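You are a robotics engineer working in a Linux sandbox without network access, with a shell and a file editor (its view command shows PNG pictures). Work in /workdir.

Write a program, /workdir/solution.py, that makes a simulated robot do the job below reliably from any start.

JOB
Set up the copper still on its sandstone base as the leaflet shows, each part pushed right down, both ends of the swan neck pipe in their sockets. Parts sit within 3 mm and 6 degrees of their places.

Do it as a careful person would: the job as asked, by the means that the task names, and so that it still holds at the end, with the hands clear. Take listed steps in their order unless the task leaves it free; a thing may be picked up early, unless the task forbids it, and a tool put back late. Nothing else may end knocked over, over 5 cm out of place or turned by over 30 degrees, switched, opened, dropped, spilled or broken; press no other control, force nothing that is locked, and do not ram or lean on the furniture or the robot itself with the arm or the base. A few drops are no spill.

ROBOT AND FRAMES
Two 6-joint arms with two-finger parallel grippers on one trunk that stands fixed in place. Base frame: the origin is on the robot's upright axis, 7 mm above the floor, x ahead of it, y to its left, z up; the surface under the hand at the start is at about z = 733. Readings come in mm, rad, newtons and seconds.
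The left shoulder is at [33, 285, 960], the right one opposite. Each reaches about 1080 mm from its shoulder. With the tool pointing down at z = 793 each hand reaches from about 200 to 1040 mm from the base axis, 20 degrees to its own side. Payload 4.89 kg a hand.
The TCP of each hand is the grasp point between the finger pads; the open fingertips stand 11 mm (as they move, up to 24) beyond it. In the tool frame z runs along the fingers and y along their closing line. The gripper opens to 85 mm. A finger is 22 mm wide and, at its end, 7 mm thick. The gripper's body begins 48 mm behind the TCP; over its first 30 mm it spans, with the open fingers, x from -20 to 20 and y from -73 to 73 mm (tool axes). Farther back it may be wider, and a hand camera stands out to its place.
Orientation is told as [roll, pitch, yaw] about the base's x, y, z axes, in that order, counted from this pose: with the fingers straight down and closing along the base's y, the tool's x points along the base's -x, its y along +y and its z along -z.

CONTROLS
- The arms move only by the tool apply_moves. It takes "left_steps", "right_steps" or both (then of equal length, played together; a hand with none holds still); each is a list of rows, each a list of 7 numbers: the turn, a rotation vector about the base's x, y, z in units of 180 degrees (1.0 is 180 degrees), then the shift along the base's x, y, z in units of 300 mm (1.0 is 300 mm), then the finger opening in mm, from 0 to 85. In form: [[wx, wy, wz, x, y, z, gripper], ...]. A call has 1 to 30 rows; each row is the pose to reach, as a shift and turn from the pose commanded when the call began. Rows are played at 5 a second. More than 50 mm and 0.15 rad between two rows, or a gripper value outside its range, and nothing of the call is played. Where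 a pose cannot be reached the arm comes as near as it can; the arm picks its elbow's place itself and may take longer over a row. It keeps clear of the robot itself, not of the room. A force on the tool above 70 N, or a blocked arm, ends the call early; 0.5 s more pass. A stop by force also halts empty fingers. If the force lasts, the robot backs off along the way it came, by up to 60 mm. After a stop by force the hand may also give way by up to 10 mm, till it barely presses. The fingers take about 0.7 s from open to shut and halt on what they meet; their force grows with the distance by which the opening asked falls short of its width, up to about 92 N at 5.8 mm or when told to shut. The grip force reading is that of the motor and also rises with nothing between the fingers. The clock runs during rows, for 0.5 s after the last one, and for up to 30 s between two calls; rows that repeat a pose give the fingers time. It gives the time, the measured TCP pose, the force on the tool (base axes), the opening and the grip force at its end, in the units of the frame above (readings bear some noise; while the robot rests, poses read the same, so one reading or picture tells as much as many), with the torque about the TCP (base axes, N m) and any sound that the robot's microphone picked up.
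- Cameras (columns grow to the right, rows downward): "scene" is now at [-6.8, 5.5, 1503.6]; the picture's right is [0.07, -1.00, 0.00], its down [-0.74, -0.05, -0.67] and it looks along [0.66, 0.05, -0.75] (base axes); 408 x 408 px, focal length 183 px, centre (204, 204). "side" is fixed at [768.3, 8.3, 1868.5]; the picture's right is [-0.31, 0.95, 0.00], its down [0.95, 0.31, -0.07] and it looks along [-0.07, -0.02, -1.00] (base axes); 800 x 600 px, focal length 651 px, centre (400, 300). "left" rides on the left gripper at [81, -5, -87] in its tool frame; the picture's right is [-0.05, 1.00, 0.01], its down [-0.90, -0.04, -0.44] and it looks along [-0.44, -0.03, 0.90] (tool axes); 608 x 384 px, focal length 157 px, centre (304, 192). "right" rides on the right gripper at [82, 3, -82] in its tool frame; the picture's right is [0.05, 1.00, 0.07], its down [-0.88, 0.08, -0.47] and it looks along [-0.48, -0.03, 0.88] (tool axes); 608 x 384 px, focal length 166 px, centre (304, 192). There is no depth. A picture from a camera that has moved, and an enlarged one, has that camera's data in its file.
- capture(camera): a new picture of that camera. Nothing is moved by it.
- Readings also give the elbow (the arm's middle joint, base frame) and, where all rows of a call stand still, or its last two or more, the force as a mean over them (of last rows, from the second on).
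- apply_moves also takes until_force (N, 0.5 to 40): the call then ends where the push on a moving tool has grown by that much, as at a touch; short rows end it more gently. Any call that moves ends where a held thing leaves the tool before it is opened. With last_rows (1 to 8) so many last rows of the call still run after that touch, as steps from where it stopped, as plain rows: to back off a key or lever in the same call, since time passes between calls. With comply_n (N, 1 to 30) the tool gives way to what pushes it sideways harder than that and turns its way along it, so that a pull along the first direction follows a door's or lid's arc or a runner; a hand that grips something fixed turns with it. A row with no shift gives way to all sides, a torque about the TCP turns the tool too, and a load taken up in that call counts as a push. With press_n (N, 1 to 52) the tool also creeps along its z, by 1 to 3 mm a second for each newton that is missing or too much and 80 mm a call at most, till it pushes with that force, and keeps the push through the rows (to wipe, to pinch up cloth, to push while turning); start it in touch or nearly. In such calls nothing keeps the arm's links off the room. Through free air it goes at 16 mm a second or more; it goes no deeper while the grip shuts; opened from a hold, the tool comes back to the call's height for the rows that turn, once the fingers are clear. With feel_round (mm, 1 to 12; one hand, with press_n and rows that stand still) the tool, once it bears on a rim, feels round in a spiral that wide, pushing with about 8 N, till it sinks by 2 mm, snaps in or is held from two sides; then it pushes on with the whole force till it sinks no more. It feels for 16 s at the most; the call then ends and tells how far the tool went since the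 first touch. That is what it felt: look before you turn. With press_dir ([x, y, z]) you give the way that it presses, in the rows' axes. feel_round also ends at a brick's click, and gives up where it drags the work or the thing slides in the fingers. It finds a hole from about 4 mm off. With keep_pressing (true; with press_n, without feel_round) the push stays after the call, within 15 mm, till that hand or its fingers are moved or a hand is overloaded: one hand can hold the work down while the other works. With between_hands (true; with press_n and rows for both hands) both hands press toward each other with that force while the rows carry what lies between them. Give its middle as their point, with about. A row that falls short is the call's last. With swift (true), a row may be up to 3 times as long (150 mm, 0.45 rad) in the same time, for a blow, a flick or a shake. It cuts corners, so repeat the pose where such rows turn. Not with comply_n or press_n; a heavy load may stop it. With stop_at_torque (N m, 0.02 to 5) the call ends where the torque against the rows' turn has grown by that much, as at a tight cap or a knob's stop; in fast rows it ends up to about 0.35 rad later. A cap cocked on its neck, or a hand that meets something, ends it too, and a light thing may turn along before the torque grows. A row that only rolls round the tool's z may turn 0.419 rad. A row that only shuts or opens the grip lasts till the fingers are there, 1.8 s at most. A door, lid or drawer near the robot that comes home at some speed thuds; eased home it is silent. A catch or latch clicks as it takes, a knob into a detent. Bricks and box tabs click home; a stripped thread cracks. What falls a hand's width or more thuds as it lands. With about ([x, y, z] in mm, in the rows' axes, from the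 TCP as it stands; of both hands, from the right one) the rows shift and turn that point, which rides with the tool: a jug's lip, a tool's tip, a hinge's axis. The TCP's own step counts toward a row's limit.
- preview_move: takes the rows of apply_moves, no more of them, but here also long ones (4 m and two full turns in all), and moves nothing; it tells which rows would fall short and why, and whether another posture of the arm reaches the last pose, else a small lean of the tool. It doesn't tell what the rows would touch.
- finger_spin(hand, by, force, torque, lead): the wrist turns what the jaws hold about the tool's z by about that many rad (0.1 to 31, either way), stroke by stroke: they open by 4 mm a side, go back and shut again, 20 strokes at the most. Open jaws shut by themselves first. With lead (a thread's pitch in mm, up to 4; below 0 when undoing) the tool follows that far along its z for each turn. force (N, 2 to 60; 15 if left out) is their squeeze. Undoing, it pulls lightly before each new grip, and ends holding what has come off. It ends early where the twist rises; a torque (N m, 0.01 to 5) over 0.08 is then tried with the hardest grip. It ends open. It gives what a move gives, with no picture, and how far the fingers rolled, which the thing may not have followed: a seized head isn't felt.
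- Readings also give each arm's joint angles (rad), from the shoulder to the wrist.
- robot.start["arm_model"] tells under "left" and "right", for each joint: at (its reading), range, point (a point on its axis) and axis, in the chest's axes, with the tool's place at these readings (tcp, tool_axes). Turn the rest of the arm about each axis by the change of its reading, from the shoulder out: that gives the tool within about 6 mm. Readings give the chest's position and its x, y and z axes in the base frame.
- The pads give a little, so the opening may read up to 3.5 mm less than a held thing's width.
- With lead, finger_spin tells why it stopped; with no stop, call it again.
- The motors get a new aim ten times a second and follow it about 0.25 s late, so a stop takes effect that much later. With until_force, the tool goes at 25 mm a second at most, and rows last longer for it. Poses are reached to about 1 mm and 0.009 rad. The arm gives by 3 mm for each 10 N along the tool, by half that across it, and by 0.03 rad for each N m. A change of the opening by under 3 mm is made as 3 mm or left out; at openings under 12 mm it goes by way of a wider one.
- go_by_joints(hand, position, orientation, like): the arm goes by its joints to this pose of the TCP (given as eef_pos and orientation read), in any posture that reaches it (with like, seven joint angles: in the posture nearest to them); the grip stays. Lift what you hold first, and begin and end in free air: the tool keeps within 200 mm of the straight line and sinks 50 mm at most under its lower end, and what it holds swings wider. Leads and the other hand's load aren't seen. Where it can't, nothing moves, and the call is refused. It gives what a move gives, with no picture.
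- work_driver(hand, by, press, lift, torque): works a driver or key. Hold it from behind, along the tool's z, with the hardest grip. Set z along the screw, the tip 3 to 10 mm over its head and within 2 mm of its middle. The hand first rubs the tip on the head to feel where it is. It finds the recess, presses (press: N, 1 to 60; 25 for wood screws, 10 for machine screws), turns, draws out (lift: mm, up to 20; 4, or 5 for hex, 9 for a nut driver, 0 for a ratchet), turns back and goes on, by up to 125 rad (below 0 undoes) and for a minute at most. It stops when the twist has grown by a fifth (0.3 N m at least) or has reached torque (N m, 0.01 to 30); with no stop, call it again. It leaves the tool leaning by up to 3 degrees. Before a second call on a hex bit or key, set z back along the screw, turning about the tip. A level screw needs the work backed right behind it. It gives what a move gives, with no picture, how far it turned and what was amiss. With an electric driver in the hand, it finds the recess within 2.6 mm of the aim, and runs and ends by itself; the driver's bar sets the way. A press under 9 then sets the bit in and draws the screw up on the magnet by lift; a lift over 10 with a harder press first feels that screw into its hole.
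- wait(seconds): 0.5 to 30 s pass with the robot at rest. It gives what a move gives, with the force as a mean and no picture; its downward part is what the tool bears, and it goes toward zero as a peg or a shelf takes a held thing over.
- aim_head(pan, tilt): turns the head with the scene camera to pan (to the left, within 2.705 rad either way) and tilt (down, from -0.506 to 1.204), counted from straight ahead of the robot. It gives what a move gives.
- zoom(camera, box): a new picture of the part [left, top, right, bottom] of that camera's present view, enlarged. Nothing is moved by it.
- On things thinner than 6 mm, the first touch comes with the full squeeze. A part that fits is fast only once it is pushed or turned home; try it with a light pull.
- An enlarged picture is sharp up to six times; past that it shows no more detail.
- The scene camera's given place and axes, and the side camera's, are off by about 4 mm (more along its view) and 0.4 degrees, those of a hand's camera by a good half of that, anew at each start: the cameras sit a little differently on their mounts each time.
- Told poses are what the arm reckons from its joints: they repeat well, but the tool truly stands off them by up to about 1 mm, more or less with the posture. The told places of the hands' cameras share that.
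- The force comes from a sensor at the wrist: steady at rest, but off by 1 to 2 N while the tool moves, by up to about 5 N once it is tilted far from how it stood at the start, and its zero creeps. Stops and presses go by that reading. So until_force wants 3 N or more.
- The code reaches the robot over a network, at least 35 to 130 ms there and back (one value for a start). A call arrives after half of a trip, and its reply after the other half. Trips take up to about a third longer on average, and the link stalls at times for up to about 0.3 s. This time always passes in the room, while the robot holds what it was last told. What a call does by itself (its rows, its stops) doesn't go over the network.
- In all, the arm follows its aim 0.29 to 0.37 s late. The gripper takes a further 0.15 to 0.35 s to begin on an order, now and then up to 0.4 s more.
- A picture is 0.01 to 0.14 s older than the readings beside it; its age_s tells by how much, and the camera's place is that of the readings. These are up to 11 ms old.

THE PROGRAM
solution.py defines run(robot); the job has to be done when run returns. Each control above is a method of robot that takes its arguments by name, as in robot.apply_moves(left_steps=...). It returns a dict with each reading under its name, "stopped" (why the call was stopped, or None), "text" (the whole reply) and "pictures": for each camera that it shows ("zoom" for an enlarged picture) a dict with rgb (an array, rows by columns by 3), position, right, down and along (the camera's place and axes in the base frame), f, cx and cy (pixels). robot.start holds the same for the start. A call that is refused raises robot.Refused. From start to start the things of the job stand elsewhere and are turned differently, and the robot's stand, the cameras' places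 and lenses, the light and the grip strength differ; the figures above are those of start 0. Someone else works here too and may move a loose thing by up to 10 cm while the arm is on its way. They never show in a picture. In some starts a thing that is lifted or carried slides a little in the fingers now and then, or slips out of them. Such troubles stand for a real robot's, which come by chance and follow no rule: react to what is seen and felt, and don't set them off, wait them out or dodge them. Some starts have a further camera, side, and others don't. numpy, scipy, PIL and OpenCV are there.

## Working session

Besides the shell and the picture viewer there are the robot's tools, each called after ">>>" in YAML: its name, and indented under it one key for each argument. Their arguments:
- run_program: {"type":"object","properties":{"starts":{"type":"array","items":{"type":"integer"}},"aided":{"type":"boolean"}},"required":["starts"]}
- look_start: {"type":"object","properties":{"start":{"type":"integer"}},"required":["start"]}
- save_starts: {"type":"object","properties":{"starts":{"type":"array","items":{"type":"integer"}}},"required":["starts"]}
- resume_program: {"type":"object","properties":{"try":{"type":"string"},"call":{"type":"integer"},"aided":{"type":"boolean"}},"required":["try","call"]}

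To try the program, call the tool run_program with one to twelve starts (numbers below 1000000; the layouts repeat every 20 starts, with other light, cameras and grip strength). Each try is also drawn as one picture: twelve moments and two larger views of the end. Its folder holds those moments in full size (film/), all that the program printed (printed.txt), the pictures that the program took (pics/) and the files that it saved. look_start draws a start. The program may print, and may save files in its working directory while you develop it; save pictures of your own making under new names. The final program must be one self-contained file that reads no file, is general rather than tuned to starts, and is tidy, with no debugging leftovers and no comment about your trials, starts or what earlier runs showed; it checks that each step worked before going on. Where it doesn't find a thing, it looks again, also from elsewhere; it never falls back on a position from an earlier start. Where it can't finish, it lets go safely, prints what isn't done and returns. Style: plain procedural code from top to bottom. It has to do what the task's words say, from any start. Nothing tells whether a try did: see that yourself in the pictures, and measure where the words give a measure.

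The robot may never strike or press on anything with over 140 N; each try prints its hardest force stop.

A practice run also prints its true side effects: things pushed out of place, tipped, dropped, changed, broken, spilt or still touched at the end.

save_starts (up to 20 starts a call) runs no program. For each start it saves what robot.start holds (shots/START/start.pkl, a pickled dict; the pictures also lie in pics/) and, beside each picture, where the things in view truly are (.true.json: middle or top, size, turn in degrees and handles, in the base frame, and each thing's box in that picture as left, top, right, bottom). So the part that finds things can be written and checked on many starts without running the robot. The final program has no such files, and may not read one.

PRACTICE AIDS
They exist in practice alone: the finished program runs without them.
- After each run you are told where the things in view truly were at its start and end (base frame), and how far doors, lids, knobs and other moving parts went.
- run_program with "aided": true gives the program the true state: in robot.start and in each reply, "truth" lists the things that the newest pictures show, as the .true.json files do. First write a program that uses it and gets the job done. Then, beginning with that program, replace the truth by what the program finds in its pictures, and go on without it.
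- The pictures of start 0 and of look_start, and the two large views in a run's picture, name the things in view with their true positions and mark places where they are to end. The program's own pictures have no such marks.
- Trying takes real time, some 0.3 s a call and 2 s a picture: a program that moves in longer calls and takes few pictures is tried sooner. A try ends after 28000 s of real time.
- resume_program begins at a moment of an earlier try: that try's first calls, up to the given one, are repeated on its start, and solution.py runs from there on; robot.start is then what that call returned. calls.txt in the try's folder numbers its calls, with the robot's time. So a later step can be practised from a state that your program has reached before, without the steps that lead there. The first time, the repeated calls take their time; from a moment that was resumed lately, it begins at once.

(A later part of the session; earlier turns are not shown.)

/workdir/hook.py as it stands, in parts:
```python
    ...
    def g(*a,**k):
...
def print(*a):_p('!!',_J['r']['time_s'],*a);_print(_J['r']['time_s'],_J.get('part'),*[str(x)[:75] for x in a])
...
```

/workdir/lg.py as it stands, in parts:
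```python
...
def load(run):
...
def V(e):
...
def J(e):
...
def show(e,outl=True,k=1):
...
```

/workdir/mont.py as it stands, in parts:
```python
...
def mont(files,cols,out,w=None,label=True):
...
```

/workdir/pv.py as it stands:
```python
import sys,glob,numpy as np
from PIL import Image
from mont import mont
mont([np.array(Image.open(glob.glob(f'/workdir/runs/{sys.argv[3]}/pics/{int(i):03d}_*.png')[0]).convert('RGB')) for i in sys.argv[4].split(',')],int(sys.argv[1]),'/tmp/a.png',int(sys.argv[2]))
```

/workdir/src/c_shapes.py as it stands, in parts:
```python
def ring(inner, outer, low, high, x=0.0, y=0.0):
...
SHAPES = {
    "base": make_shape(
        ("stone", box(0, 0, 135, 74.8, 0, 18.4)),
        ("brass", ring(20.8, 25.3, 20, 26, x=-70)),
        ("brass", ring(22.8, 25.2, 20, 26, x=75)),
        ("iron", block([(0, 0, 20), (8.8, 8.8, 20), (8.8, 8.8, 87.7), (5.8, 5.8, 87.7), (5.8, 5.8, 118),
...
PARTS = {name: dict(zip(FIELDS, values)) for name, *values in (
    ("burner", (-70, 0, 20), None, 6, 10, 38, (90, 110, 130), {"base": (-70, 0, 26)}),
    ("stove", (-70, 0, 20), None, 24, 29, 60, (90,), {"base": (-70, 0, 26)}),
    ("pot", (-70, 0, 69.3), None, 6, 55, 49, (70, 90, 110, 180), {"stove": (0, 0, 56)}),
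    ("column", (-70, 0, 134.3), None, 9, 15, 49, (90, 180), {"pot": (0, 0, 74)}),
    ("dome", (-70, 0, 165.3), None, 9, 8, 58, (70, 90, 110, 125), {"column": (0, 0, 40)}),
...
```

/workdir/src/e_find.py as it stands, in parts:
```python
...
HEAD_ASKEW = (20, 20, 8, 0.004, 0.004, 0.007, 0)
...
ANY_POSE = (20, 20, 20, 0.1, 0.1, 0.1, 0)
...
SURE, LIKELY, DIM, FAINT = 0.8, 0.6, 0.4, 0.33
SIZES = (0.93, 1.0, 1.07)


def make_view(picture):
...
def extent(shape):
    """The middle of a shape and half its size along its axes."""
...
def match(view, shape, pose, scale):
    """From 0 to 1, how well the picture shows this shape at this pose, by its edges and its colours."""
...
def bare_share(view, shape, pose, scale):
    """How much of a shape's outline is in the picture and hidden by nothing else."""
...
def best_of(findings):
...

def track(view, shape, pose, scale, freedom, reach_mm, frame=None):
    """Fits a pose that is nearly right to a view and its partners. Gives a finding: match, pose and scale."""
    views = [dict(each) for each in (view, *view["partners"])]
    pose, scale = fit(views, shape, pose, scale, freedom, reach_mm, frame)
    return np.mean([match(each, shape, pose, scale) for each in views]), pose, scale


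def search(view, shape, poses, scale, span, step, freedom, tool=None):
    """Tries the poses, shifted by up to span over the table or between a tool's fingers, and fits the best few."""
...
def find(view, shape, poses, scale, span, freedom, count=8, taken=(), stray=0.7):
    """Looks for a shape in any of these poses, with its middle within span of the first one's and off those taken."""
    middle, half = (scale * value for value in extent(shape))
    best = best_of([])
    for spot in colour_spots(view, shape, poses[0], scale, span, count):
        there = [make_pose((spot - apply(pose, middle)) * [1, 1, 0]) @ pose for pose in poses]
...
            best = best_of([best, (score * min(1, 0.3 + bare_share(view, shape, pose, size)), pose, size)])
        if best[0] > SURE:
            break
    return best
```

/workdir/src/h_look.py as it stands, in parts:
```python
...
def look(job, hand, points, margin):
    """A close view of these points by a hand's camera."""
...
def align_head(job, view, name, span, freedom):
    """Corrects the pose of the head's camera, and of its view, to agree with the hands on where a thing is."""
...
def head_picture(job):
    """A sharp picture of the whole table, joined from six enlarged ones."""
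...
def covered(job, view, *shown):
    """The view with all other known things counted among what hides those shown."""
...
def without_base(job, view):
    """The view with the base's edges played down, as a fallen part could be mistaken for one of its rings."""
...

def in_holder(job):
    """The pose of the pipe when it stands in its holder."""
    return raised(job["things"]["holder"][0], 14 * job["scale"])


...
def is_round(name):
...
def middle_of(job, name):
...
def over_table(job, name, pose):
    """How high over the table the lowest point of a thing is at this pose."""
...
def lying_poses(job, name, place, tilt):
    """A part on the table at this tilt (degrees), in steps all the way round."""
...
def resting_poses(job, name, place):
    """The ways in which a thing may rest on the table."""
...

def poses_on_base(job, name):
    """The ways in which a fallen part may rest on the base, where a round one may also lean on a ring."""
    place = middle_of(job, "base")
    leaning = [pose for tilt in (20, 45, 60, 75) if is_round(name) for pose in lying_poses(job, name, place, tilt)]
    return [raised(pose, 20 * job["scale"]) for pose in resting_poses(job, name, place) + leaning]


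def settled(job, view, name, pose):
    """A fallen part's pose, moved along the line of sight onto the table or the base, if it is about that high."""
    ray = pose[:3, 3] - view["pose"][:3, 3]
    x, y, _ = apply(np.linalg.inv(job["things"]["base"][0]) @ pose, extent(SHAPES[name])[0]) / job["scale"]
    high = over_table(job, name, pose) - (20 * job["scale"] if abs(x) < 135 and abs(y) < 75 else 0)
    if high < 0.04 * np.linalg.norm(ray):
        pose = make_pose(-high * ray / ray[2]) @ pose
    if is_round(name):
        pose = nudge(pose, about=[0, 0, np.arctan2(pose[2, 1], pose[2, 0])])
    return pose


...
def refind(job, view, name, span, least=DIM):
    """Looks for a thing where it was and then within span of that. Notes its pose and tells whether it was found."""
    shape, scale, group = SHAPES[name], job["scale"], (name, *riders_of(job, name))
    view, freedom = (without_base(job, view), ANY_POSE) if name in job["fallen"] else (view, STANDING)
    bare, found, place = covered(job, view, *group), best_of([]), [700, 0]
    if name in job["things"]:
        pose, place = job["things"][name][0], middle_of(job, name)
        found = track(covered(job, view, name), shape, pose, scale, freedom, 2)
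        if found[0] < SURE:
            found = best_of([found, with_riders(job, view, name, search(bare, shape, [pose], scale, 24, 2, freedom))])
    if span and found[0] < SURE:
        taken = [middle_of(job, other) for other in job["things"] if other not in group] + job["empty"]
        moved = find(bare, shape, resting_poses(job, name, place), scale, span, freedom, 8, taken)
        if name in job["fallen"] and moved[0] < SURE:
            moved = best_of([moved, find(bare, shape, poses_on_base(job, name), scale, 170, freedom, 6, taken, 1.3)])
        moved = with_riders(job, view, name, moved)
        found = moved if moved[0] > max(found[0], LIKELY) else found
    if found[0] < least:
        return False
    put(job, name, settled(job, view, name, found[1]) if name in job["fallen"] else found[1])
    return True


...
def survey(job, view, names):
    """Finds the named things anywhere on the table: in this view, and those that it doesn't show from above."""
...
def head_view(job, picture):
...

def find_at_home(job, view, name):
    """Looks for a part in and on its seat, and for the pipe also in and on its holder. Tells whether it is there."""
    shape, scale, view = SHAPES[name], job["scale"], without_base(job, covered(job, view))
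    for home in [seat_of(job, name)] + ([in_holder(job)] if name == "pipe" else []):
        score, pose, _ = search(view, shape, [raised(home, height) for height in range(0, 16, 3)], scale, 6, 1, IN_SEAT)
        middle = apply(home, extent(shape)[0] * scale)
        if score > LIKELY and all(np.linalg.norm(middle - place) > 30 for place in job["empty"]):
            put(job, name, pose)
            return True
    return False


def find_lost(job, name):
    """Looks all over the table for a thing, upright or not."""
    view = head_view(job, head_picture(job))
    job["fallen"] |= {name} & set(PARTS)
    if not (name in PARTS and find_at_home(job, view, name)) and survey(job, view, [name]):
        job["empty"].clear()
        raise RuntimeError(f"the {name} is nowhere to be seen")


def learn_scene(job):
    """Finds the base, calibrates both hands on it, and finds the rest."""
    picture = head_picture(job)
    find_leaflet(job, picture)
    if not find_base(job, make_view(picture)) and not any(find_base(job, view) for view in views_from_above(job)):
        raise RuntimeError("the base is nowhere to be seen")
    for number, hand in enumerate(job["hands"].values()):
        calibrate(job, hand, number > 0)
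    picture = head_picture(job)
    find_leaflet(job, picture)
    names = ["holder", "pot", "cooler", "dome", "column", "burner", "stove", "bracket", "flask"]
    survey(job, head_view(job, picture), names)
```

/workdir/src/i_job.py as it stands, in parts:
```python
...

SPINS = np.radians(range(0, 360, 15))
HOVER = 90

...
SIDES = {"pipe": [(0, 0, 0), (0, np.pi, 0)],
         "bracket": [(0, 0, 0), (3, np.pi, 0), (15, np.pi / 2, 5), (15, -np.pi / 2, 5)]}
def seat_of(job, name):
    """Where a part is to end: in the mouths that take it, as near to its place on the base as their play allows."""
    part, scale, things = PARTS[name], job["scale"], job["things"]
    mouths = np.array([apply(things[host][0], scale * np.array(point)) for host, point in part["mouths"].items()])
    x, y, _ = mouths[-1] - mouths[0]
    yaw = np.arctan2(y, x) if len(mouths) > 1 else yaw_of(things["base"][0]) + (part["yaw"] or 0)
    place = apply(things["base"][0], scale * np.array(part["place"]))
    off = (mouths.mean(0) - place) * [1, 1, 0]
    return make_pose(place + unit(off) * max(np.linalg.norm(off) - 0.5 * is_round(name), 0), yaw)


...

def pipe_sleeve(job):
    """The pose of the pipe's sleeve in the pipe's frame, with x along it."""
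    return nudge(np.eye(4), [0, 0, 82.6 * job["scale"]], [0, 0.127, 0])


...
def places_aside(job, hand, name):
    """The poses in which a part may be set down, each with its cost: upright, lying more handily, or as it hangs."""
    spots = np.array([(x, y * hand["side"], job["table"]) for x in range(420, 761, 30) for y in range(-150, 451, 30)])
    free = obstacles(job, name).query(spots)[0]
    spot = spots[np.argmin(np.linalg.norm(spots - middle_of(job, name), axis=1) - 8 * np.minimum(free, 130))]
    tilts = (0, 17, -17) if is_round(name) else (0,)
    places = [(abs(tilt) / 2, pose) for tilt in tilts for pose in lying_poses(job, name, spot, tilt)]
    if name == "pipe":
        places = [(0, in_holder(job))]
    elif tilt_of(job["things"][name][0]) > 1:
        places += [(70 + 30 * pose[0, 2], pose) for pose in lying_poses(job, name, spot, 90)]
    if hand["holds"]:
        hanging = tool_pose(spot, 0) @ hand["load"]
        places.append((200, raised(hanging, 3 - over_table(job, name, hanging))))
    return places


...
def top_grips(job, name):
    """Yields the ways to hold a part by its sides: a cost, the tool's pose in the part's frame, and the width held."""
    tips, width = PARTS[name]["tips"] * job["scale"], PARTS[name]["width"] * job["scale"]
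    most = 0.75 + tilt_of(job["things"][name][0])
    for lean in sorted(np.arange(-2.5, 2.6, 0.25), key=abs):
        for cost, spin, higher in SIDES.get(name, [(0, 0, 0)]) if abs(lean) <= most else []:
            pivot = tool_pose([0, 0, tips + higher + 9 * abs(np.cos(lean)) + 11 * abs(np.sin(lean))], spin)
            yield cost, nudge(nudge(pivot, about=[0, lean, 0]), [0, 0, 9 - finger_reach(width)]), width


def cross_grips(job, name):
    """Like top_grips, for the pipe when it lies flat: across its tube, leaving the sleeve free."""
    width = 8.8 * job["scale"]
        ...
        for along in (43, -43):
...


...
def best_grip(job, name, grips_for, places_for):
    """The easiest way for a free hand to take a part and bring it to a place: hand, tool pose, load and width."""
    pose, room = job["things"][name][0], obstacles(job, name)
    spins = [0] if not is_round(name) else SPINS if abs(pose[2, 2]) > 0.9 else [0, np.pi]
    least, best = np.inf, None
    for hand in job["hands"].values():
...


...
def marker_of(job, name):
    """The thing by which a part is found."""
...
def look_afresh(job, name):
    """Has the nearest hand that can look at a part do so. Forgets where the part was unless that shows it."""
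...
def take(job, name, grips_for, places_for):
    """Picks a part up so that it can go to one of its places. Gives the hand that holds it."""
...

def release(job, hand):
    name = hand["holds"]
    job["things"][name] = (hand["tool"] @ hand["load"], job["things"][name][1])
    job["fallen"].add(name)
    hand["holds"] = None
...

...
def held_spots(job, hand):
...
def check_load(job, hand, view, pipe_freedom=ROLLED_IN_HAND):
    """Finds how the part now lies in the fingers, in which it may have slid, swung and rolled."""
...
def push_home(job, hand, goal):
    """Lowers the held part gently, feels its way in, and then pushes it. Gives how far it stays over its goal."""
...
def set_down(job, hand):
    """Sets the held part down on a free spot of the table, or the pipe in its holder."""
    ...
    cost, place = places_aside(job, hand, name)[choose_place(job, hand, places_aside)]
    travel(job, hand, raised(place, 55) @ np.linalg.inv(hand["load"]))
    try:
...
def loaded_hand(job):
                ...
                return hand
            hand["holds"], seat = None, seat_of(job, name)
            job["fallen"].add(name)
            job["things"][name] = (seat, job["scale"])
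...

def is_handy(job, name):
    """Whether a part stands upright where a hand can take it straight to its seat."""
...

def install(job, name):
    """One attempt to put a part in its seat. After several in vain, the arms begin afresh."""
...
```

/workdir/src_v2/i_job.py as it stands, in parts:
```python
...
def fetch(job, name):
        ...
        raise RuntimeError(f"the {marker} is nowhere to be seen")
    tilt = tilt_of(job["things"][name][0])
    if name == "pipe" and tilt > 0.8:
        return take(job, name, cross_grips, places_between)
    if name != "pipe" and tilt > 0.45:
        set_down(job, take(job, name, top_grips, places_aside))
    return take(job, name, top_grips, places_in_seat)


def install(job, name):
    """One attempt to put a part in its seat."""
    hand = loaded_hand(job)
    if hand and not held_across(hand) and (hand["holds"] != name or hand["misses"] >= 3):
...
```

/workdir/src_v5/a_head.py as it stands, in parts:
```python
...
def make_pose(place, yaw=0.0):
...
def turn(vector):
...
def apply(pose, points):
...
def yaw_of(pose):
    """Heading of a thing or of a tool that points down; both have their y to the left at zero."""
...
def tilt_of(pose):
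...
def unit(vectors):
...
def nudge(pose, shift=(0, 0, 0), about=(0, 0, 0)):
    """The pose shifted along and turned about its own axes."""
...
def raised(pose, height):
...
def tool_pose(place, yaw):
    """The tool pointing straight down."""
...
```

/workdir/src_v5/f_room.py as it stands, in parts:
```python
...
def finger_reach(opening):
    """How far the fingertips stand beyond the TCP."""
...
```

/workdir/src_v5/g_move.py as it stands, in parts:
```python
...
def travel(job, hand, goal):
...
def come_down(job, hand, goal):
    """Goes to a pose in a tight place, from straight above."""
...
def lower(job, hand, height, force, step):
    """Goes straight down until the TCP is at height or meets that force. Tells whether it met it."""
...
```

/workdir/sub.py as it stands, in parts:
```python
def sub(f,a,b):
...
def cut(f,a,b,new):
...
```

>>> run_program:
  starts: [5,6,7,8]
  aided: true

```text
start 5: the program ran to its end; ended at 498 s after 203 calls; force stops 0; side effects: none; picture: runs/036_start5/film.png
truly, at the start (base frame, mm): sandstone still base middle [718.0, -103.0, 800.0], turned -82.0 degrees; brass spirit burner middle [782.0, 230.0, 762.0], turned 146.0 degrees; iron stove drum middle [881.0, -190.0, 770.0], turned -174.0 degrees; copper still pot middle [688.0, -455.0, 779.0], turned -26.0 degrees; brass herb column middle [807.0, 70.0, 762.0], turned -114.0 degrees; copper onion dome middle [499.0, 288.0, 771.0], turned -95.0 degrees; blue scent flask middle [576.0, -203.0, 772.0], turned 113.0 degrees; iron ring bracket middle [644.0, -368.0, 755.0], turned 174.0 degrees; copper cooler drum middle [576.0, 69.0, 785.0], turned -27.0 degrees; copper swan neck pipe middle [833.0, -383.0, 803.0], turned -50.0 degrees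; pipe holder middle [833.0, -383.0, 780.0], turned -50.0 degrees
truly, at the end (base frame, mm): sandstone still base middle [718.0, -103.0, 800.0], turned -82.0 degrees; brass spirit burner middle [708.0, -36.0, 782.0], turned 104.0 degrees; iron stove drum middle [708.0, -37.0, 789.0], turned -161.0 degrees; copper still pot middle [708.0, -36.0, 845.0], turned 11.0 degrees; brass herb column middle [708.0, -33.0, 894.0], turned -115.0 degrees; copper onion dome middle [499.0, 288.0, 771.0], turned -95.0 degrees; blue scent flask middle [576.0, -203.0, 772.0], turned 113.0 degrees; iron ring bracket middle [644.0, -368.0, 755.0], turned 174.0 degrees; copper cooler drum middle [576.0, 69.0, 785.0], turned -27.0 degrees; copper swan neck pipe middle [833.0, -383.0, 803.0], turned -50.0 degrees
73.9 burner Trouble: DROP [([707.0, -37.0, 782.0], 0)].
115.4 stove Trouble: DROP [([712.0, -29.0, 793.0], 7)].
168.1 pot Trouble: DROP [([707.0, -36.0, 845.0], 0)].
220.9 column Trouble: DROP [([708.0, -33.0, 894.0], 43)].
247.4 column Trouble: the column is not between the fingers.
276.6 column Trouble: no hand can take the column where it is to go.
301.8 column Trouble: no hand can take the column where it is to go.
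313.1 column Trouble: no hand can take the column where it is to go.
324.5 column Trouble: no hand can take the column where it is to go.
335.3 column Trouble: no hand can take the column where it is to go.
373.4 column Trouble: no hand can take the column where it is to go.
440.5 column Trouble: the column is not between the fingers.
449.5 column Trouble: no hand can take the column where it is to go.
473.1 column Trouble: the column is not where it was.
490.6 column Trouble: no hand can take the column where it is to go.
490.6 column Stopped: the column won't go in.
490.6 column Not done: column, dome, flask, bracket, cooler, pipe
ENDS burn 0.9/0 stov 0.5/0 pot 0.9/0 colu 4.9/43 dome 417.3/0 flas 156.3/0 brac 235.5/0 cool 297.8/0 pipe 331.0/0
cpu 198

start 6: the program ran to its end; ended at 679 s after 336 calls; force stops 0; side effects: none; picture: runs/036_start6/film.png
truly, at the start (base frame, mm): sandstone still base middle [784.0, -88.0, 812.0], turned -83.0 degrees; brass spirit burner middle [559.0, -83.0, 771.0], turned -1.0 degrees; iron stove drum middle [655.0, -238.0, 779.0], turned 30.0 degrees; copper still pot middle [610.0, -339.0, 789.0], turned 22.0 degrees; brass herb column middle [716.0, 177.0, 771.0], turned -103.0 degrees; copper onion dome middle [1015.0, -304.0, 780.0], turned -17.0 degrees; blue scent flask middle [622.0, 114.0, 781.0], turned -111.0 degrees; iron ring bracket middle [930.0, -139.0, 762.0], turned -41.0 degrees; copper cooler drum middle [917.0, 91.0, 796.0], turned -2.0 degrees; copper swan neck pipe middle [908.0, -358.0, 816.0], turned -70.0 degrees; pipe holder middle [908.0, -358.0, 791.0], turned -70.0 degrees
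truly, at the end (base frame, mm): sandstone still base middle [781.0, -92.0, 812.0], turned -82.0 degrees; brass spirit burner middle [770.0, -19.0, 792.0], turned -23.0 degrees; iron stove drum middle [770.0, -19.0, 801.0], turned 91.0 degrees; copper still pot middle [770.0, -19.0, 863.0], turned -96.0 degrees; brass herb column middle [713.0, -140.0, 792.0], turned 25.0 degrees; copper onion dome middle [476.0, -345.0, 774.0], turned 41.0 degrees; blue scent flask middle [622.0, 114.0, 781.0], turned -111.0 degrees; iron ring bracket middle [930.0, -139.0, 762.0], turned -41.0 degrees; copper cooler drum middle [917.0, 91.0, 796.0], turned -2.0 degrees; copper swan neck pipe middle [908.0, -358.0, 816.0], turned -70.0 degrees
77.5 burner Trouble: DROP [([775.0, -14.0, 792.0], 0)].
117.7 stove Trouble: the stove is not between the fingers.
137.7 stove Trouble: DROP [([774.0, -15.0, 801.0], 0)].
201.4 pot Trouble: DROP [([774.0, -18.0, 867.0], 10)].
207.2 pot Trouble: the pot doesn't show in the fingers.
210.2 pot Trouble: the pot doesn't show in the fingers.
220.2 pot Trouble: the pot doesn't show in the fingers.
245.4 pot Trouble: the stove doesn't show in its seat.
357.5 column Trouble: DROP [([777.0, -18.0, 914.0], 0)].
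406.0 dome Trouble: DROP [([780.0, -14.0, 962.0], 25)].
410.9 dome Trouble: stopped in row 3 (right hand): the held thing left the tool; the c
431.6 dome Trouble: no hand can take the dome where it is to go.
487.6 pot Trouble: the pot is not between the fingers.
490.9 pot Trouble: the right hand fell short.
515.0 pot Trouble: no hand can take the pot where it is to go.
551.2 pot Trouble: the pot is not where it was.
596.8 pot Trouble: the pot is not between the fingers.
600.0 pot Trouble: the right hand fell short.
674.5 pot Trouble: the pot doesn't sit right.
674.5 pot Stopped: the pot won't go in.
679.1 pot Not done: pot, column, dome, flask, bracket, cooler, pipe
ENDS burn 1.2/0 stov 1.5/0 pot 1.5/0 colu 181.3/180 dome 476.1/124 flas 332.8/0 brac 154.7/0 cool 303.0/0 pipe 330.3/0
cpu 180

start 7: the program ran to its end; ended at 393 s after 218 calls; force stops 3, the hardest at 95 N; side effects: still pot is still touched; still basket is still touched; picture: runs/036_start7/film.png
truly, at the start (base frame, mm): sandstone still base middle [727.0, 101.0, 800.0], turned -92.0 degrees; brass spirit burner middle [612.0, 61.0, 759.0], turned 101.0 degrees; iron stove drum middle [675.0, 434.0, 768.0], turned 97.0 degrees; copper still pot middle [602.0, 315.0, 777.0], turned -163.0 degrees; brass herb column middle [778.0, -151.0, 759.0], turned 139.0 degrees; copper onion dome middle [893.0, 230.0, 769.0], turned 26.0 degrees; blue scent flask middle [534.0, -345.0, 770.0], turned 149.0 degrees; iron ring bracket middle [651.0, -192.0, 751.0], turned -138.0 degrees; copper cooler drum middle [772.0, 292.0, 784.0], turned 76.0 degrees; copper swan neck pipe middle [957.0, -152.0, 803.0], turned -117.0 degrees
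truly, at the end (base frame, mm): sandstone still base middle [728.0, 97.0, 800.0], turned -92.0 degrees; brass spirit burner middle [731.0, 171.0, 780.0], turned 56.0 degrees; iron stove drum middle [732.0, 170.0, 789.0], turned 76.0 degrees; copper still pot middle [438.0, 561.0, 1083.0], turned -75.0 degrees; brass herb column middle [425.0, 560.0, 1138.0], turned -96.0 degrees; copper onion dome middle [893.0, 230.0, 769.0], turned 26.0 degrees; blue scent flask middle [534.0, -345.0, 770.0], turned 149.0 degrees; iron ring bracket middle [651.0, -192.0, 751.0], turned -138.0 degrees; copper cooler drum middle [772.0, 292.0, 784.0], turned 76.0 degrees; copper swan neck pipe middle [957.0, -152.0, 803.0], turned -117.0 degrees
74.7 burner Trouble: DROP [([730.0, 175.0, 780.0], 0)].
113.2 stove Trouble: DROP [([731.0, 170.0, 789.0], 0)].
167.5 pot Trouble: DROP [([729.0, 171.0, 854.0], 10)].
219.3 column Trouble: DROP [([728.0, 172.0, 904.0], 55)].
233.5 column Trouble: the column is not between the fingers.
245.3 column Trouble: the column is not between the fingers.
275.9 column Trouble: the column is not between the fingers.
302.5 column Trouble: the column is not between the fingers.
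339.7 column Trouble: the pot doesn't show in its seat.
344.4 pot Trouble: the left hand fell short.
349.9 pot Trouble: the left hand fell short.
354.9 pot Trouble: the left hand fell short.
361.0 pot Trouble: stopped in row 4 (left hand): the force on the tool passed its lim
367.5 pot Trouble: the left hand fell short.
372.5 pot Trouble: the left hand fell short.
379.4 pot Trouble: the left hand fell short.
382.1 pot Trouble: stopped in row 2 (left hand): the force on the tool passed its lim
386.8 pot Trouble: stopped in row 3 (left hand): the force on the tool passed its lim
391.5 pot Trouble: the column can't be put down as it is held.
391.5 pot Stopped: the pot won't go in.
393.0 pot Stopped: the column can't be put down as it is held.
393.0 pot Not done: pot, column, dome, flask, bracket, cooler, pipe
ENDS burn 1.0/0 stov 1.2/0 pot 541.8/9 colu 549.9/50 dome 244.0/0 flas 411.7/0 brac 246.7/0 cool 290.5/0 pipe 369.4/0
cpu 88

start 8: the program ran to its end; ended at 183 s after 95 calls; force stops 0; side effects: none; picture: runs/036_start8/film.png
truly, at the start (base frame, mm): sandstone still base middle [605.0, -94.0, 792.0], turned 174.0 degrees; brass spirit burner middle [513.0, -445.0, 751.0], turned -179.0 degrees; iron stove drum middle [861.0, -179.0, 759.0], turned -37.0 degrees; copper still pot middle [549.0, 95.0, 769.0], turned 43.0 degrees; brass herb column middle [685.0, 98.0, 751.0], turned -114.0 degrees; copper onion dome middle [566.0, 220.0, 760.0], turned -179.0 degrees; blue scent flask middle [890.0, 233.0, 762.0], turned -138.0 degrees; iron ring bracket middle [515.0, -290.0, 743.0], turned -150.0 degrees; copper cooler drum middle [698.0, -265.0, 776.0], turned -112.0 degrees; copper swan neck pipe middle [851.0, -377.0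, 795.0], turned -137.0 degrees; pipe holder middle [851.0, -377.0, 771.0], turned -137.0 degrees
truly, at the end (base frame, mm): sandstone still base middle [605.0, -94.0, 792.0], turned 174.0 degrees; brass spirit burner middle [596.0, 56.0, 750.0], turned 161.0 degrees; iron stove drum middle [861.0, -179.0, 759.0], turned -37.0 degrees; copper still pot middle [549.0, 95.0, 769.0], turned 42.0 degrees; brass herb column middle [685.0, 98.0, 751.0], turned -114.0 degrees; copper onion dome middle [566.0, 220.0, 760.0], turned -179.0 degrees; blue scent flask middle [890.0, 233.0, 762.0], turned -138.0 degrees; iron ring bracket middle [515.0, -290.0, 743.0], turned -150.0 degrees; copper cooler drum middle [698.0, -265.0, 776.0], turned -112.0 degrees; copper swan neck pipe middle [851.0, -377.0, 795.0], turned -137.0 degrees
65.7 burner Trouble: stopped in row 6 (right hand): the held thing left the tool; the c
92.1 burner Trouble: DROP [([596.0, 56.0, 750.0], 90)].
119.4 burner Trouble: no hand can take the burner where it is to go.
153.1 burner Trouble: no hand can take the burner where it is to go.
154.6 burner Trouble: no hand can take the burner where it is to go.
156.2 burner Trouble: no hand can take the burner where it is to go.
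157.7 burner Trouble: no hand can take the burner where it is to go.
165.9 burner Trouble: no hand can take the burner where it is to go.
167.4 burner Trouble: no hand can take the burner where it is to go.
169.0 burner Trouble: no hand can take the burner where it is to go.
170.5 burner Trouble: no hand can take the burner where it is to go.
178.6 burner Trouble: no hand can take the burner where it is to go.
178.6 burner Stopped: the burner won't go in.
182.9 burner Not done: burner, stove, pot, column, dome, flask, bracket, cooler, pipe
ENDS burn 178.9/90 stov 200.4/0 pot 245.7/0 colu 244.1/0 dome 381.8/0 flas 483.9/0 brac 208.3/0 cool 262.4/0 pipe 406.1/0
cpu 67
```

```bash
cd /workdir && cat > q3.py <<'E'
import glob,re
for f in sorted(glob.glob('runs/0*/trace.txt')):
    L=open(f).read().split('\n');last=None;drop=-99
    for i,l in enumerate(L):
        if 'GRIP' in l:last=l
        if 'DROP' in l:drop=float(l.split()[1])
        if 'STOP' in l and 'left the tool' in l and float(l.split()[0])-drop>12:
            m=re.search(r"array\(\[([^\]]*)\]\), ([\d.]+), '(\w+)'",l)
            if not m or not last:continue
            p=[float(x) for x in m[1].split(',')];g=[float(x) for x in re.search(r'\[(.*?)\]',last)[1].split()]
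            if any('DROP' in x for x in L[i:i+3]):continue
            print(f[5:8],f.split('start')[1].split('/')[0],m[3],'d',round(((p[0]-g[0])**2+(p[1]-g[1])**2)**.5),'up',round(p[2]-g[2]),end=' | ')
E
python3 q3.py; for r in 200 202 206; do echo; grep -n "left the tool" runs/033_start$r/printed.txt | cut -c1-80; done
```

```text
1:Trouble: stopped in row 5 (left hand): the held thing left the tool; the comma

1:Trouble: stopped in row 7 (right hand): the held thing left the tool; the comm
3:Trouble: stopped in row 3 (right hand): the held thing left the tool; the commTraceback (most recent call last):
  File "/workdir/q3.py", line 7, in <module>
    if 'STOP' in l and 'left the tool' in l and float(l.split()[0])-drop>12:
                                                ~~~~~^^^^^^^^^^^^^^
ValueError: could not convert string to float: '!!'
```

```bash
cd /workdir && sed -i "s/if 'STOP' in l and/if ' STOP ' in l and l[0]!='!' and/" q3.py; python3 q3.py; head -3 runs/033_start200/printed.txt | cut -c1-150; sed -n 55,66p runs/033_start200/calls.txt | cut -c1-160
```

```text
010 100 burner d 202 up 75 | 010 100 pipe d 310 up 176 | 010 101 burner d 176 up 53 | 016 145 burner d 187 up 67 | 016 150 burner d 310 up 41 | 020 141 bracket d 35 up 47 | 020 152 burner d 0 up 24 | 020 156 bracket d 102 up 119 | 021 162 stove d 204 up 79 | 021 165 bracket d 0 up 24 | 021 166 dome d 0 up 25 | 028 175 pot d 0 up 24 | 028 175 pipe d 29 up 102 | 031 176 stove d 145 up 64 | 034 200 burner d 0 up 25 | 035 3 burner d 112 up 83 | 035 3 burner d 0 up 24 | 035 3 stove d 226 up 161 | 036 8 burner d 172 up 57 | Trouble: the burner is not between the fingers.
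Trouble: the left hand fell short.
Trouble: the burner is not between the fingers.
55 85.4 s apply_moves
56 85.5 s zoom
57 87.8 s apply_moves
58 90.1 s apply_moves
59 90.1 s zoom
60 94.2 s apply_moves
61 97.9 s apply_moves
62 98.0 s zoom
63 100.5 s apply_moves
64 100.6 s zoom
65 102.9 s apply_moves
66 105.2 s apply_moves
```

```bash
cd /workdir && cut -c1-130 runs/033_start200/printed.txt; sed -n 40,56p runs/033_start200/calls.txt | cut -c1-160 | tr '\n' ';'; ls runs/033_start200/pics | grep png | sed -n 20,36p | tr '\n' ' '
```

```text
Trouble: the burner is not between the fingers.
Trouble: the left hand fell short.
Trouble: the burner is not between the fingers.
Trouble: the fingers didn't close on the burner.
Trouble: the burner is not between the fingers.
Trouble: the burner is not between the fingers.
Trouble: the burner is not between the fingers.
Trouble: the burner is not between the fingers.
Trouble: the burner is not between the fingers.
Trouble: the burner is not between the fingers.
Trouble: the burner is not between the fingers.
Trouble: the burner is not between the fingers.
Stopped: the burner won't go in.
Not done: burner, stove, pot, column, dome, flask, bracket, cooler, pipe
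40 63.7 s apply_moves;41 63.8 s zoom;42 65.6 s apply_moves;43 65.7 s zoom;44 67.7 s apply_moves;45 69.9 s apply_moves;46 70.0 s zoom;47 72.0 s apply_moves;48 73.3 s apply_moves;49 76.8 s apply_moves;50 76.8 s zoom;51 78.8 s apply_moves;52 79.9 s apply_moves;53 82.7 s apply_moves;54 82.7 s zoom;55 85.4 s apply_moves;56 85.5 s zoom;035_zoom.png 036_zoom.png 037_zoom.png 038_zoom.png 039_zoom.png 040_zoom.png 043_zoom.png 046_zoom.png 049_zoom.png 051_zoom.png 055_zoom.png 060_zoom.png 065_zoom.png 067_zoom.png 071_zoom.png 075_zoom.png 078_zoom.png 
```

```bash
cd /workdir && python3 pv.py 3 600 033_start200 43,46,49,51,55,60; wc runs/033_start200/printed.txt; ls runs/033_start200
```

```text
 14 111 670 runs/033_start200/printed.txt
calls.txt
film
film.png
pics
printed.txt
solution.py
```

View /tmp/a.png

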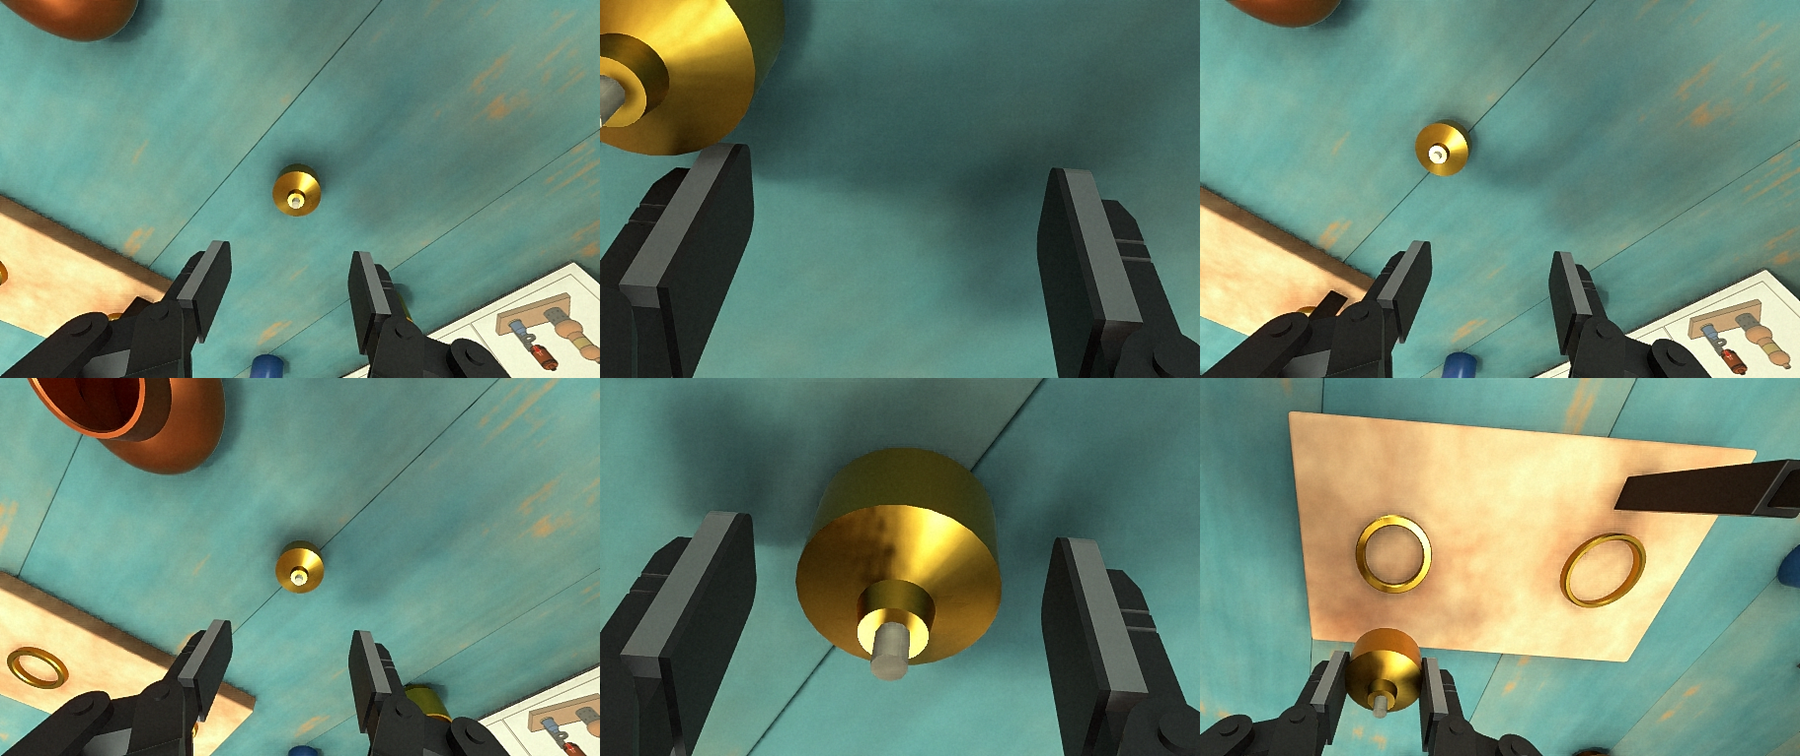

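```bash
cd /workdir && grep -n "" runs/036_start8/trace.txt | sed -n '/92.1/,$p' | cut -c1-120 | head -16; python3 - <<'E'
from lg import *
L=load('036_start8');print([(i,e['tag'],e['t']) for i,e in enumerate(L)][16:])
S=pickle.load(open('runs/036_start8/states.pkl','rb'));job=S[-1][2]
print(middle_of(job,'burner'),job['things']['burner'][0][:3,2],job['table'])
L7=load('036_start7');print([(i,e['tag'],e['t']) for i,e in enumerate(L7)][-14:])
ims=[show(L[-1]),show(L[-2]),show(L7[-11]),show(L7[-10])]
mont(ims,2,'/tmp/a.png',800)
E
```

```text
64:!! 92.1 Trouble: DROP [([596.0, 56.0, 750.0], 90)].
65:    16 refind T burner 0.00 [-1.  -1.2  2.6] 1.000
66:    16 refind burner 0.00 [-1.1 -0.9  2.5] 1.000
67:    16 FIND burner 0.00
68:    16 FIND burner 0.59 [592.9  25.2 764.4] 92
69:    17 align_head base 0.97 [ 0.1 -0.1 -0.1] 1.000
70:    17 find_at_home burner 0.04 [-8.5  1.7 -9. ] 1.000
71:    17 FIND burner 0.67 [581.4  50.2 763.2] 137
72:    17 FIND burner 0.75 [585.9  35.8 752.8] 90
73:!! 119.4 Trouble: no hand can take the burner where it is to go.
74:    18 refind T burner 0.84 [ 0.1 -0.3  0.1] 1.000
75:    18 refind T base 0.99 [-0.6 -0.8 -0. ] 1.001
76:    18 refind T pot 0.99 [-0.2 -0.2  0. ] 1.004
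77:    18 refind T column 0.96 [-0.2 -0.5  0. ] 1.000
78:!! 153.1 Trouble: no hand can take the burner where it is to go.
79:    19 refind T burner 0.84 [ 0.4  0.2 -0.6] 1.000
[(16, 'look_before_taking', 98.7), (17, 'head', 119.4), (18, 'look_before_taking', 153.1), (19, 'look_before_taking', 154.6), (20, 'look_before_taking', 156.2), (21, 'look_before_taking', 157.7), (22, 'look_before_taking', 165.9), (23, 'look_before_taking', 167.4), (24, 'look_before_taking', 169.0), (25, 'look_before_taking', 170.5), (26, 'look_before_taking', 178.6)]
[595.38  55.78 749.72] [ 0.34  0.94 -0.02] 729.8833771982348
[(49, 'look_before_taking', 252.8), (50, 'look_before_taking', 256.4), (51, 'look_between_fingers', 275.9), (52, 'look_before_taking', 279.5), (53, 'look_before_taking', 283.8), (54, 'look_between_fingers', 302.5), (55, 'look_before_taking', 306.0), (56, 'look_before_taking', 310.9), (57, 'look_between_fingers', 330.1), (58, 'check_base', 339.7), (59, 'set_down', 358.9), (60, 'set_down', 365.1), (61, 'set_down', 377.4), (62, 'set_down', 384.7)]
```

View /tmp/a.png

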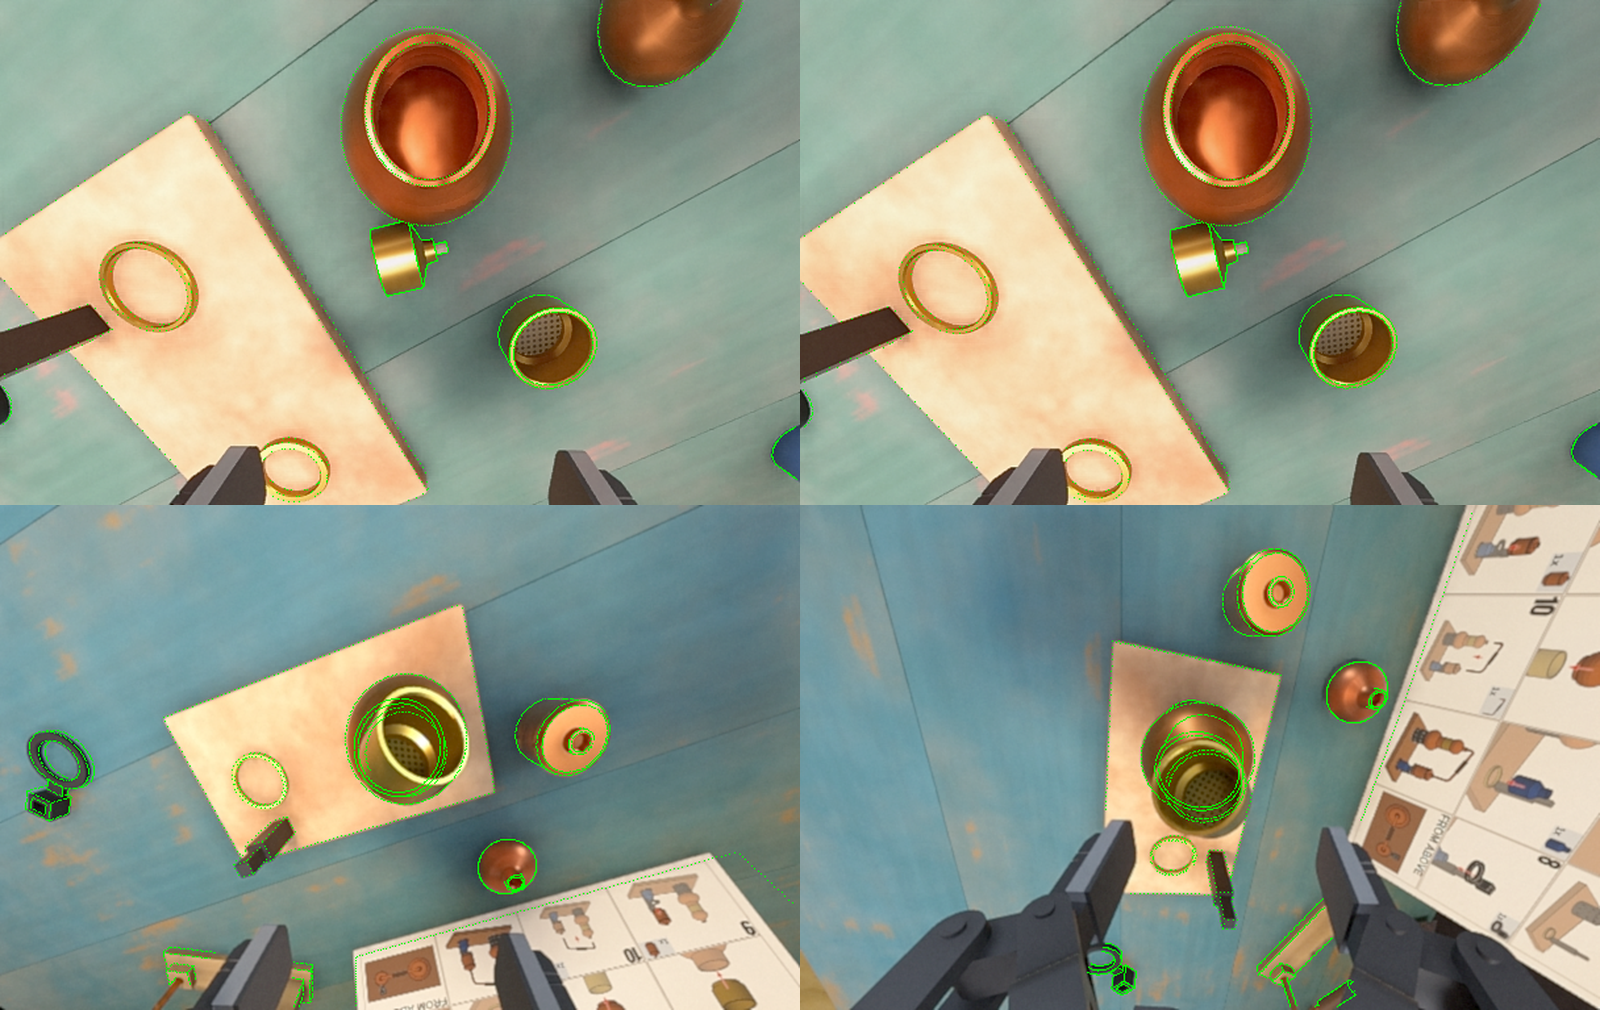

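```bash
cd /workdir && python3 - <<'E'
from sub import *
# --- finding
cut('h_look.py','def find_at_home','def learn_scene','''def find_lost(job, name):
    """Looks all over the table for a thing, upright or not."""
    job["fallen"] |= {name} & set(PARTS)
    if survey(job, head_view(job, head_picture(job)), [name]):
        job["empty"].clear()
        raise RuntimeError(f"the {name} is nowhere to be seen")


''')
sub('h_look.py','''def in_holder(job):''','''def place_of(job, name):
    """Where a part belongs on the base."""
    part = PARTS[name]
    return nudge(job["things"]["base"][0], job["scale"] * np.array(part["place"]), [0, 0, part["yaw"] or 0])


def in_holder(job):''')
cut('h_look.py','def poses_on_base','def settled','''def find_on_base(job, view, name, taken):
    """Looks for a fallen part on the base, where a round one may also lean on a ring."""
    place = middle_of(job, "base")
    leaning = [pose for tilt in (20, 45, 70) if is_round(name) for pose in lying_poses(job, name, place, tilt)]
    poses = [raised(pose, 20 * job["scale"]) for pose in resting_poses(job, name, place) + leaning]
    return find(view, SHAPES[name], poses, job["scale"], 170, ANY_POSE, 6, taken, 1.3)


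def find_at_home(job, view, name):
    """Looks for a fallen part in its seat, where it may stand high or cocked, and for the pipe also in its holder."""
    middle, findings = extent(SHAPES[name])[0] * job["scale"], []
    cocked = [turn([0, 0, yaw]) @ [0, tilt, 0] for tilt in (0.25, 0.5, 0.75, 1) for yaw in SPINS]
    for home in [place_of(job, name)] + ([in_holder(job)] if name == "pipe" else []):
        if all(np.linalg.norm(apply(home, middle) - place) > 30 for place in job["empty"]):
            poses = [raised(home, height) for height in range(0, 16, 3)]
            poses += [nudge(nudge(raised(home, 5), middle, about), -middle) for about in cocked]
            findings.append(as_shown(view, SHAPES[name], search(view, SHAPES[name], poses, job["scale"], 15, 1.5, ANY_POSE)))
    return best_of(findings)


''')
cut('h_look.py','''        moved = find(bare, shape, resting_poses''','''        moved = with_riders''','''        moved = find(bare, shape, resting_poses(job, name, place), scale, span, freedom, 8, taken)
        if name in job["fallen"] and moved[0] < SURE:
            moved = best_of([moved, find_at_home(job, bare, name)])
        if name in job["fallen"] and moved[0] < SURE:
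            moved = best_of([moved, find_on_base(job, bare, name, taken)])
''')
sub('h_look.py','''            findings.append(as_shown(view, SHAPES[name], search(view, SHAPES[name], poses, job["scale"], 15, 1.5, ANY_POSE)))
''','''            findings.append(discounted(view, shape, search(view, shape, poses, job["scale"], 15, 1.5, ANY_POSE)))
''')
sub('h_look.py','''    middle, findings = extent(SHAPES[name])[0] * job["scale"], []''','''    shape, middle, findings = SHAPES[name], extent(SHAPES[name])[0] * job["scale"], []''')
sub('e_find.py','''def track(view''','''def discounted(view, shape, finding):
    """A finding that counts for less where much of the shape is out of sight."""
    score, pose, scale = finding
    return (score * min(1, 0.3 + bare_share(view, shape, pose, scale)), pose, scale) if score else finding


def track(view''')
sub('e_find.py','''        score, pose, size = search(view, shape, there, scale, stray * half.max(), half.max() / 16, freedom)
        if score > best[0] and all(np.linalg.norm(apply(pose, middle) - other) > 30 for other in taken):
            best = best_of([best, (score * min(1, 0.3 + bare_share(view, shape, pose, size)), pose, size)])
''','''        found = search(view, shape, there, scale, stray * half.max(), half.max() / 16, freedom)
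        if found[0] > best[0] and all(np.linalg.norm(apply(found[1], middle) - other) > 30 for other in taken):
            best = best_of([best, discounted(view, shape, found)])
''')
sub('i_job.py','''SPINS = np.radians(range(0, 360, 15))
''','')
sub('e_find.py','''SIZES = (0.93, 1.0, 1.07)
''','''SIZES = (0.93, 1.0, 1.07)
SPINS = np.radians(range(0, 360, 15))
''')
# --- places
cut('i_job.py','''    part, scale, things = PARTS[name], job["scale"], job["things"]''','''def pipe_sleeve''','''    place, things = place_of(job, name), job["things"]
    mouths = [apply(things[host][0], job["scale"] * np.array(point)) for host, point in PARTS[name]["mouths"].items()]
    x, y, _ = mouths[-1] - mouths[0]
    yaw = np.arctan2(y, x) if len(mouths) > 1 else yaw_of(place)
    off = (np.mean(mouths, axis=0) - place[:3, 3]) * [1, 1, 0]
    return make_pose(place[:3, 3] + unit(off) * max(np.linalg.norm(off) - 0.5 * is_round(name), 0), yaw)


def off_place(job, name, pose):
    """How far, sideways, the middle of a part at this pose is from where it belongs on the base."""
    middle = [0, 0, extent(SHAPES[name])[0][2] * job["scale"]]
    return (apply(pose, middle) - place_of(job, name)[:3, 3]) * [1, 1, 0]


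''')
sub('i_job.py','''            hand["holds"], seat = None, seat_of(job, name)
''','''            hand["holds"], seat = None, place_of(job, name)
''')
sub('i_job.py','''        hanging = tool_pose(spot, 0) @ hand["load"]
        places.append((200, raised(hanging, 3 - over_table(job, name, hanging))))''','''        hanging = raised(tool_pose(spot, 0), 35) @ hand["load"]
        places.append((200, raised(hanging, max(3 - over_table(job, name, hanging), 0))))''')
# --- grips
cut('i_job.py','''    most = 0.75 + tilt_of''','''def cross_grips''','''    tilt = tilt_of(job["things"][name][0])
    leans = sorted((lean for lean in np.arange(-2.5, 2.6, 0.25) if abs(lean) <= 0.75 + tilt), key=abs)
    for extra, overlap in [(0, 9), (30, 3.5)] if tilt > 0.45 else [(0, 9)]:
        for lean in leans:
            for cost, spin, higher in SIDES.get(name, [(0, 0, 0)]):
                pivot = tool_pose([0, 0, tips + higher + 9 * abs(np.cos(lean)) + 11 * abs(np.sin(lean))], spin)
                pivot = nudge(pivot, about=[0, lean, 0])
                yield cost + extra, nudge(pivot, [0, 0, overlap - finger_reach(width)]), width


''')
sub('i_job.py','''    spins = [0] if not is_round(name) else SPINS if abs(pose[2, 2]) > 0.9 else [0, np.pi]
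''','''    spins = [0] if not is_round(name) else SPINS if abs(pose[2, 2]) > 0.9 else SPINS[abs(np.sin(SPINS)) < 0.3]
''')
# --- set down
cut('i_job.py','''    travel(job, hand, raised(place, 55)''','''    release(job, hand)


# ---------------------------------------------------------------- the job''','''    travel(job, hand, raised(place, HOVER) @ np.linalg.inv(hand["load"]))
    try:
        check_load(job, hand, look(job, hand, held_spots(job, hand), 15))
    except RuntimeError as trouble:
        print(f"Trouble: {trouble}.")
    goal = place @ np.linalg.inv(hand["load"])
    come_down(job, hand, raised(goal, HOVER))
    if not lower(job, hand, goal[2, 3] + 25, 8, 4):
        if name == "pipe" and cost == 0:
            job["pipe in holder"] = push_home(job, hand, goal) < 4
        else:
            lower(job, hand, goal[2, 3] - 20, 5, 3)
''')
cut('i_job.py','def is_handy','def install','''def can_take(job, name, grips_for, places_for):
    try:
        return bool(best_grip(job, name, grips_for, places_for))
    except RuntimeError:
        return False


def make_room(job, name, grips_for, places_for):
    """If a part lies too close to another for the fingers, sets that one aside."""
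    others = set(PARTS) & set(job["things"]) - {name, "pipe", *job["seated"]}
    near = sorted((np.linalg.norm(middle_of(job, other) - middle_of(job, name)), other) for other in others)
    if near and near[0][0] < 130 and not can_take(job, name, grips_for, places_for):
        set_down(job, take(job, near[0][1], top_grips, places_aside))


def fetch(job, name):
    """Takes a part from wherever it now is, and first stands it on a free spot if need be. Gives the hand."""
    if marker_of(job, name) in job["things"] and job["attempts"][name] > 2:
        look_afresh(job, name)
    if marker_of(job, name) not in job["things"]:
        find_lost(job, marker_of(job, name))
    if name == "pipe" and tilt_of(job["things"][name][0]) > 0.8:
        make_room(job, name, cross_grips, places_between)
        return take(job, name, cross_grips, places_between)
    for _ in range(3):
        if name == "pipe" or tilt_of(job["things"][name][0]) < 0.45 and can_take(job, name, top_grips, places_in_seat):
            break
        make_room(job, name, top_grips, places_aside)
        set_down(job, take(job, name, top_grips, places_aside))
    return take(job, name, top_grips, places_in_seat)


''')
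E
cat > t21.py <<'E'
from lg import *
for run,name in (('036_start7','column'),('036_start5','column'),('036_start6','dome'),('035_start2','stove')):
    L=load(run);k=0
    for i,e in enumerate(L):
        if e['part']==name and name in e['fallen'] and e['tag'] in('look_before_taking','head') and k<4:
            k+=1;job=J(e);job.update(seated=set(job['seated']),empty=[]);v=V(e);job['head']=dict(v)
            if e['tag']=='head':align_head(job,v,'base',30,HEAD_ASKEW)
            job['things'][name]=(place_of(job,name),job['scale']);t=time.time()
            r=refind(job,v,name,150);P=job['things'][name][0]
            print(run,i,e['tag'][:6],r,middle_of(job,name).round(),round(np.degrees(tilt_of(P))),round(match(without_base(job,covered(job,v,name)),SHAPES[name],P,job['scale']),2),round(time.time()-t))
E
python3 t21.py
```

```text
036_start7 44 look_b True [725. 183. 896.] 4 0.86 0
036_start7 46 look_b True [721. 185. 894.] 3 0.94 0
036_start7 47 look_b True [720. 181. 899.] 7 0.86 0
036_start7 49 look_b True [728. 173. 904.] 42 1.0 1
036_start5 44 look_b True [708. -33. 894.] 42 0.95 2
036_start5 46 look_b True [708. -35. 898.] 45 0.78 10
036_start5 47 look_b True [703. -40. 895.] 44 0.84 2
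036_start5 48 look_b True [708. -33. 896.] 43 0.84 1
036_start6 75 head True [777. -18. 958.] 58 0.9 1
036_start6 76 look_b True [775. -15. 958.] 54 0.77 19
035_start2 29 head True [736.  14. 784.] 1 0.95 0
035_start2 31 look_b False [736.  13. 784.] 0 0.0 0
035_start2 32 head True [736.  14. 784.] 1 0.93 0
035_start2 34 look_b True [736.  14. 784.] 0 0.88 0
```

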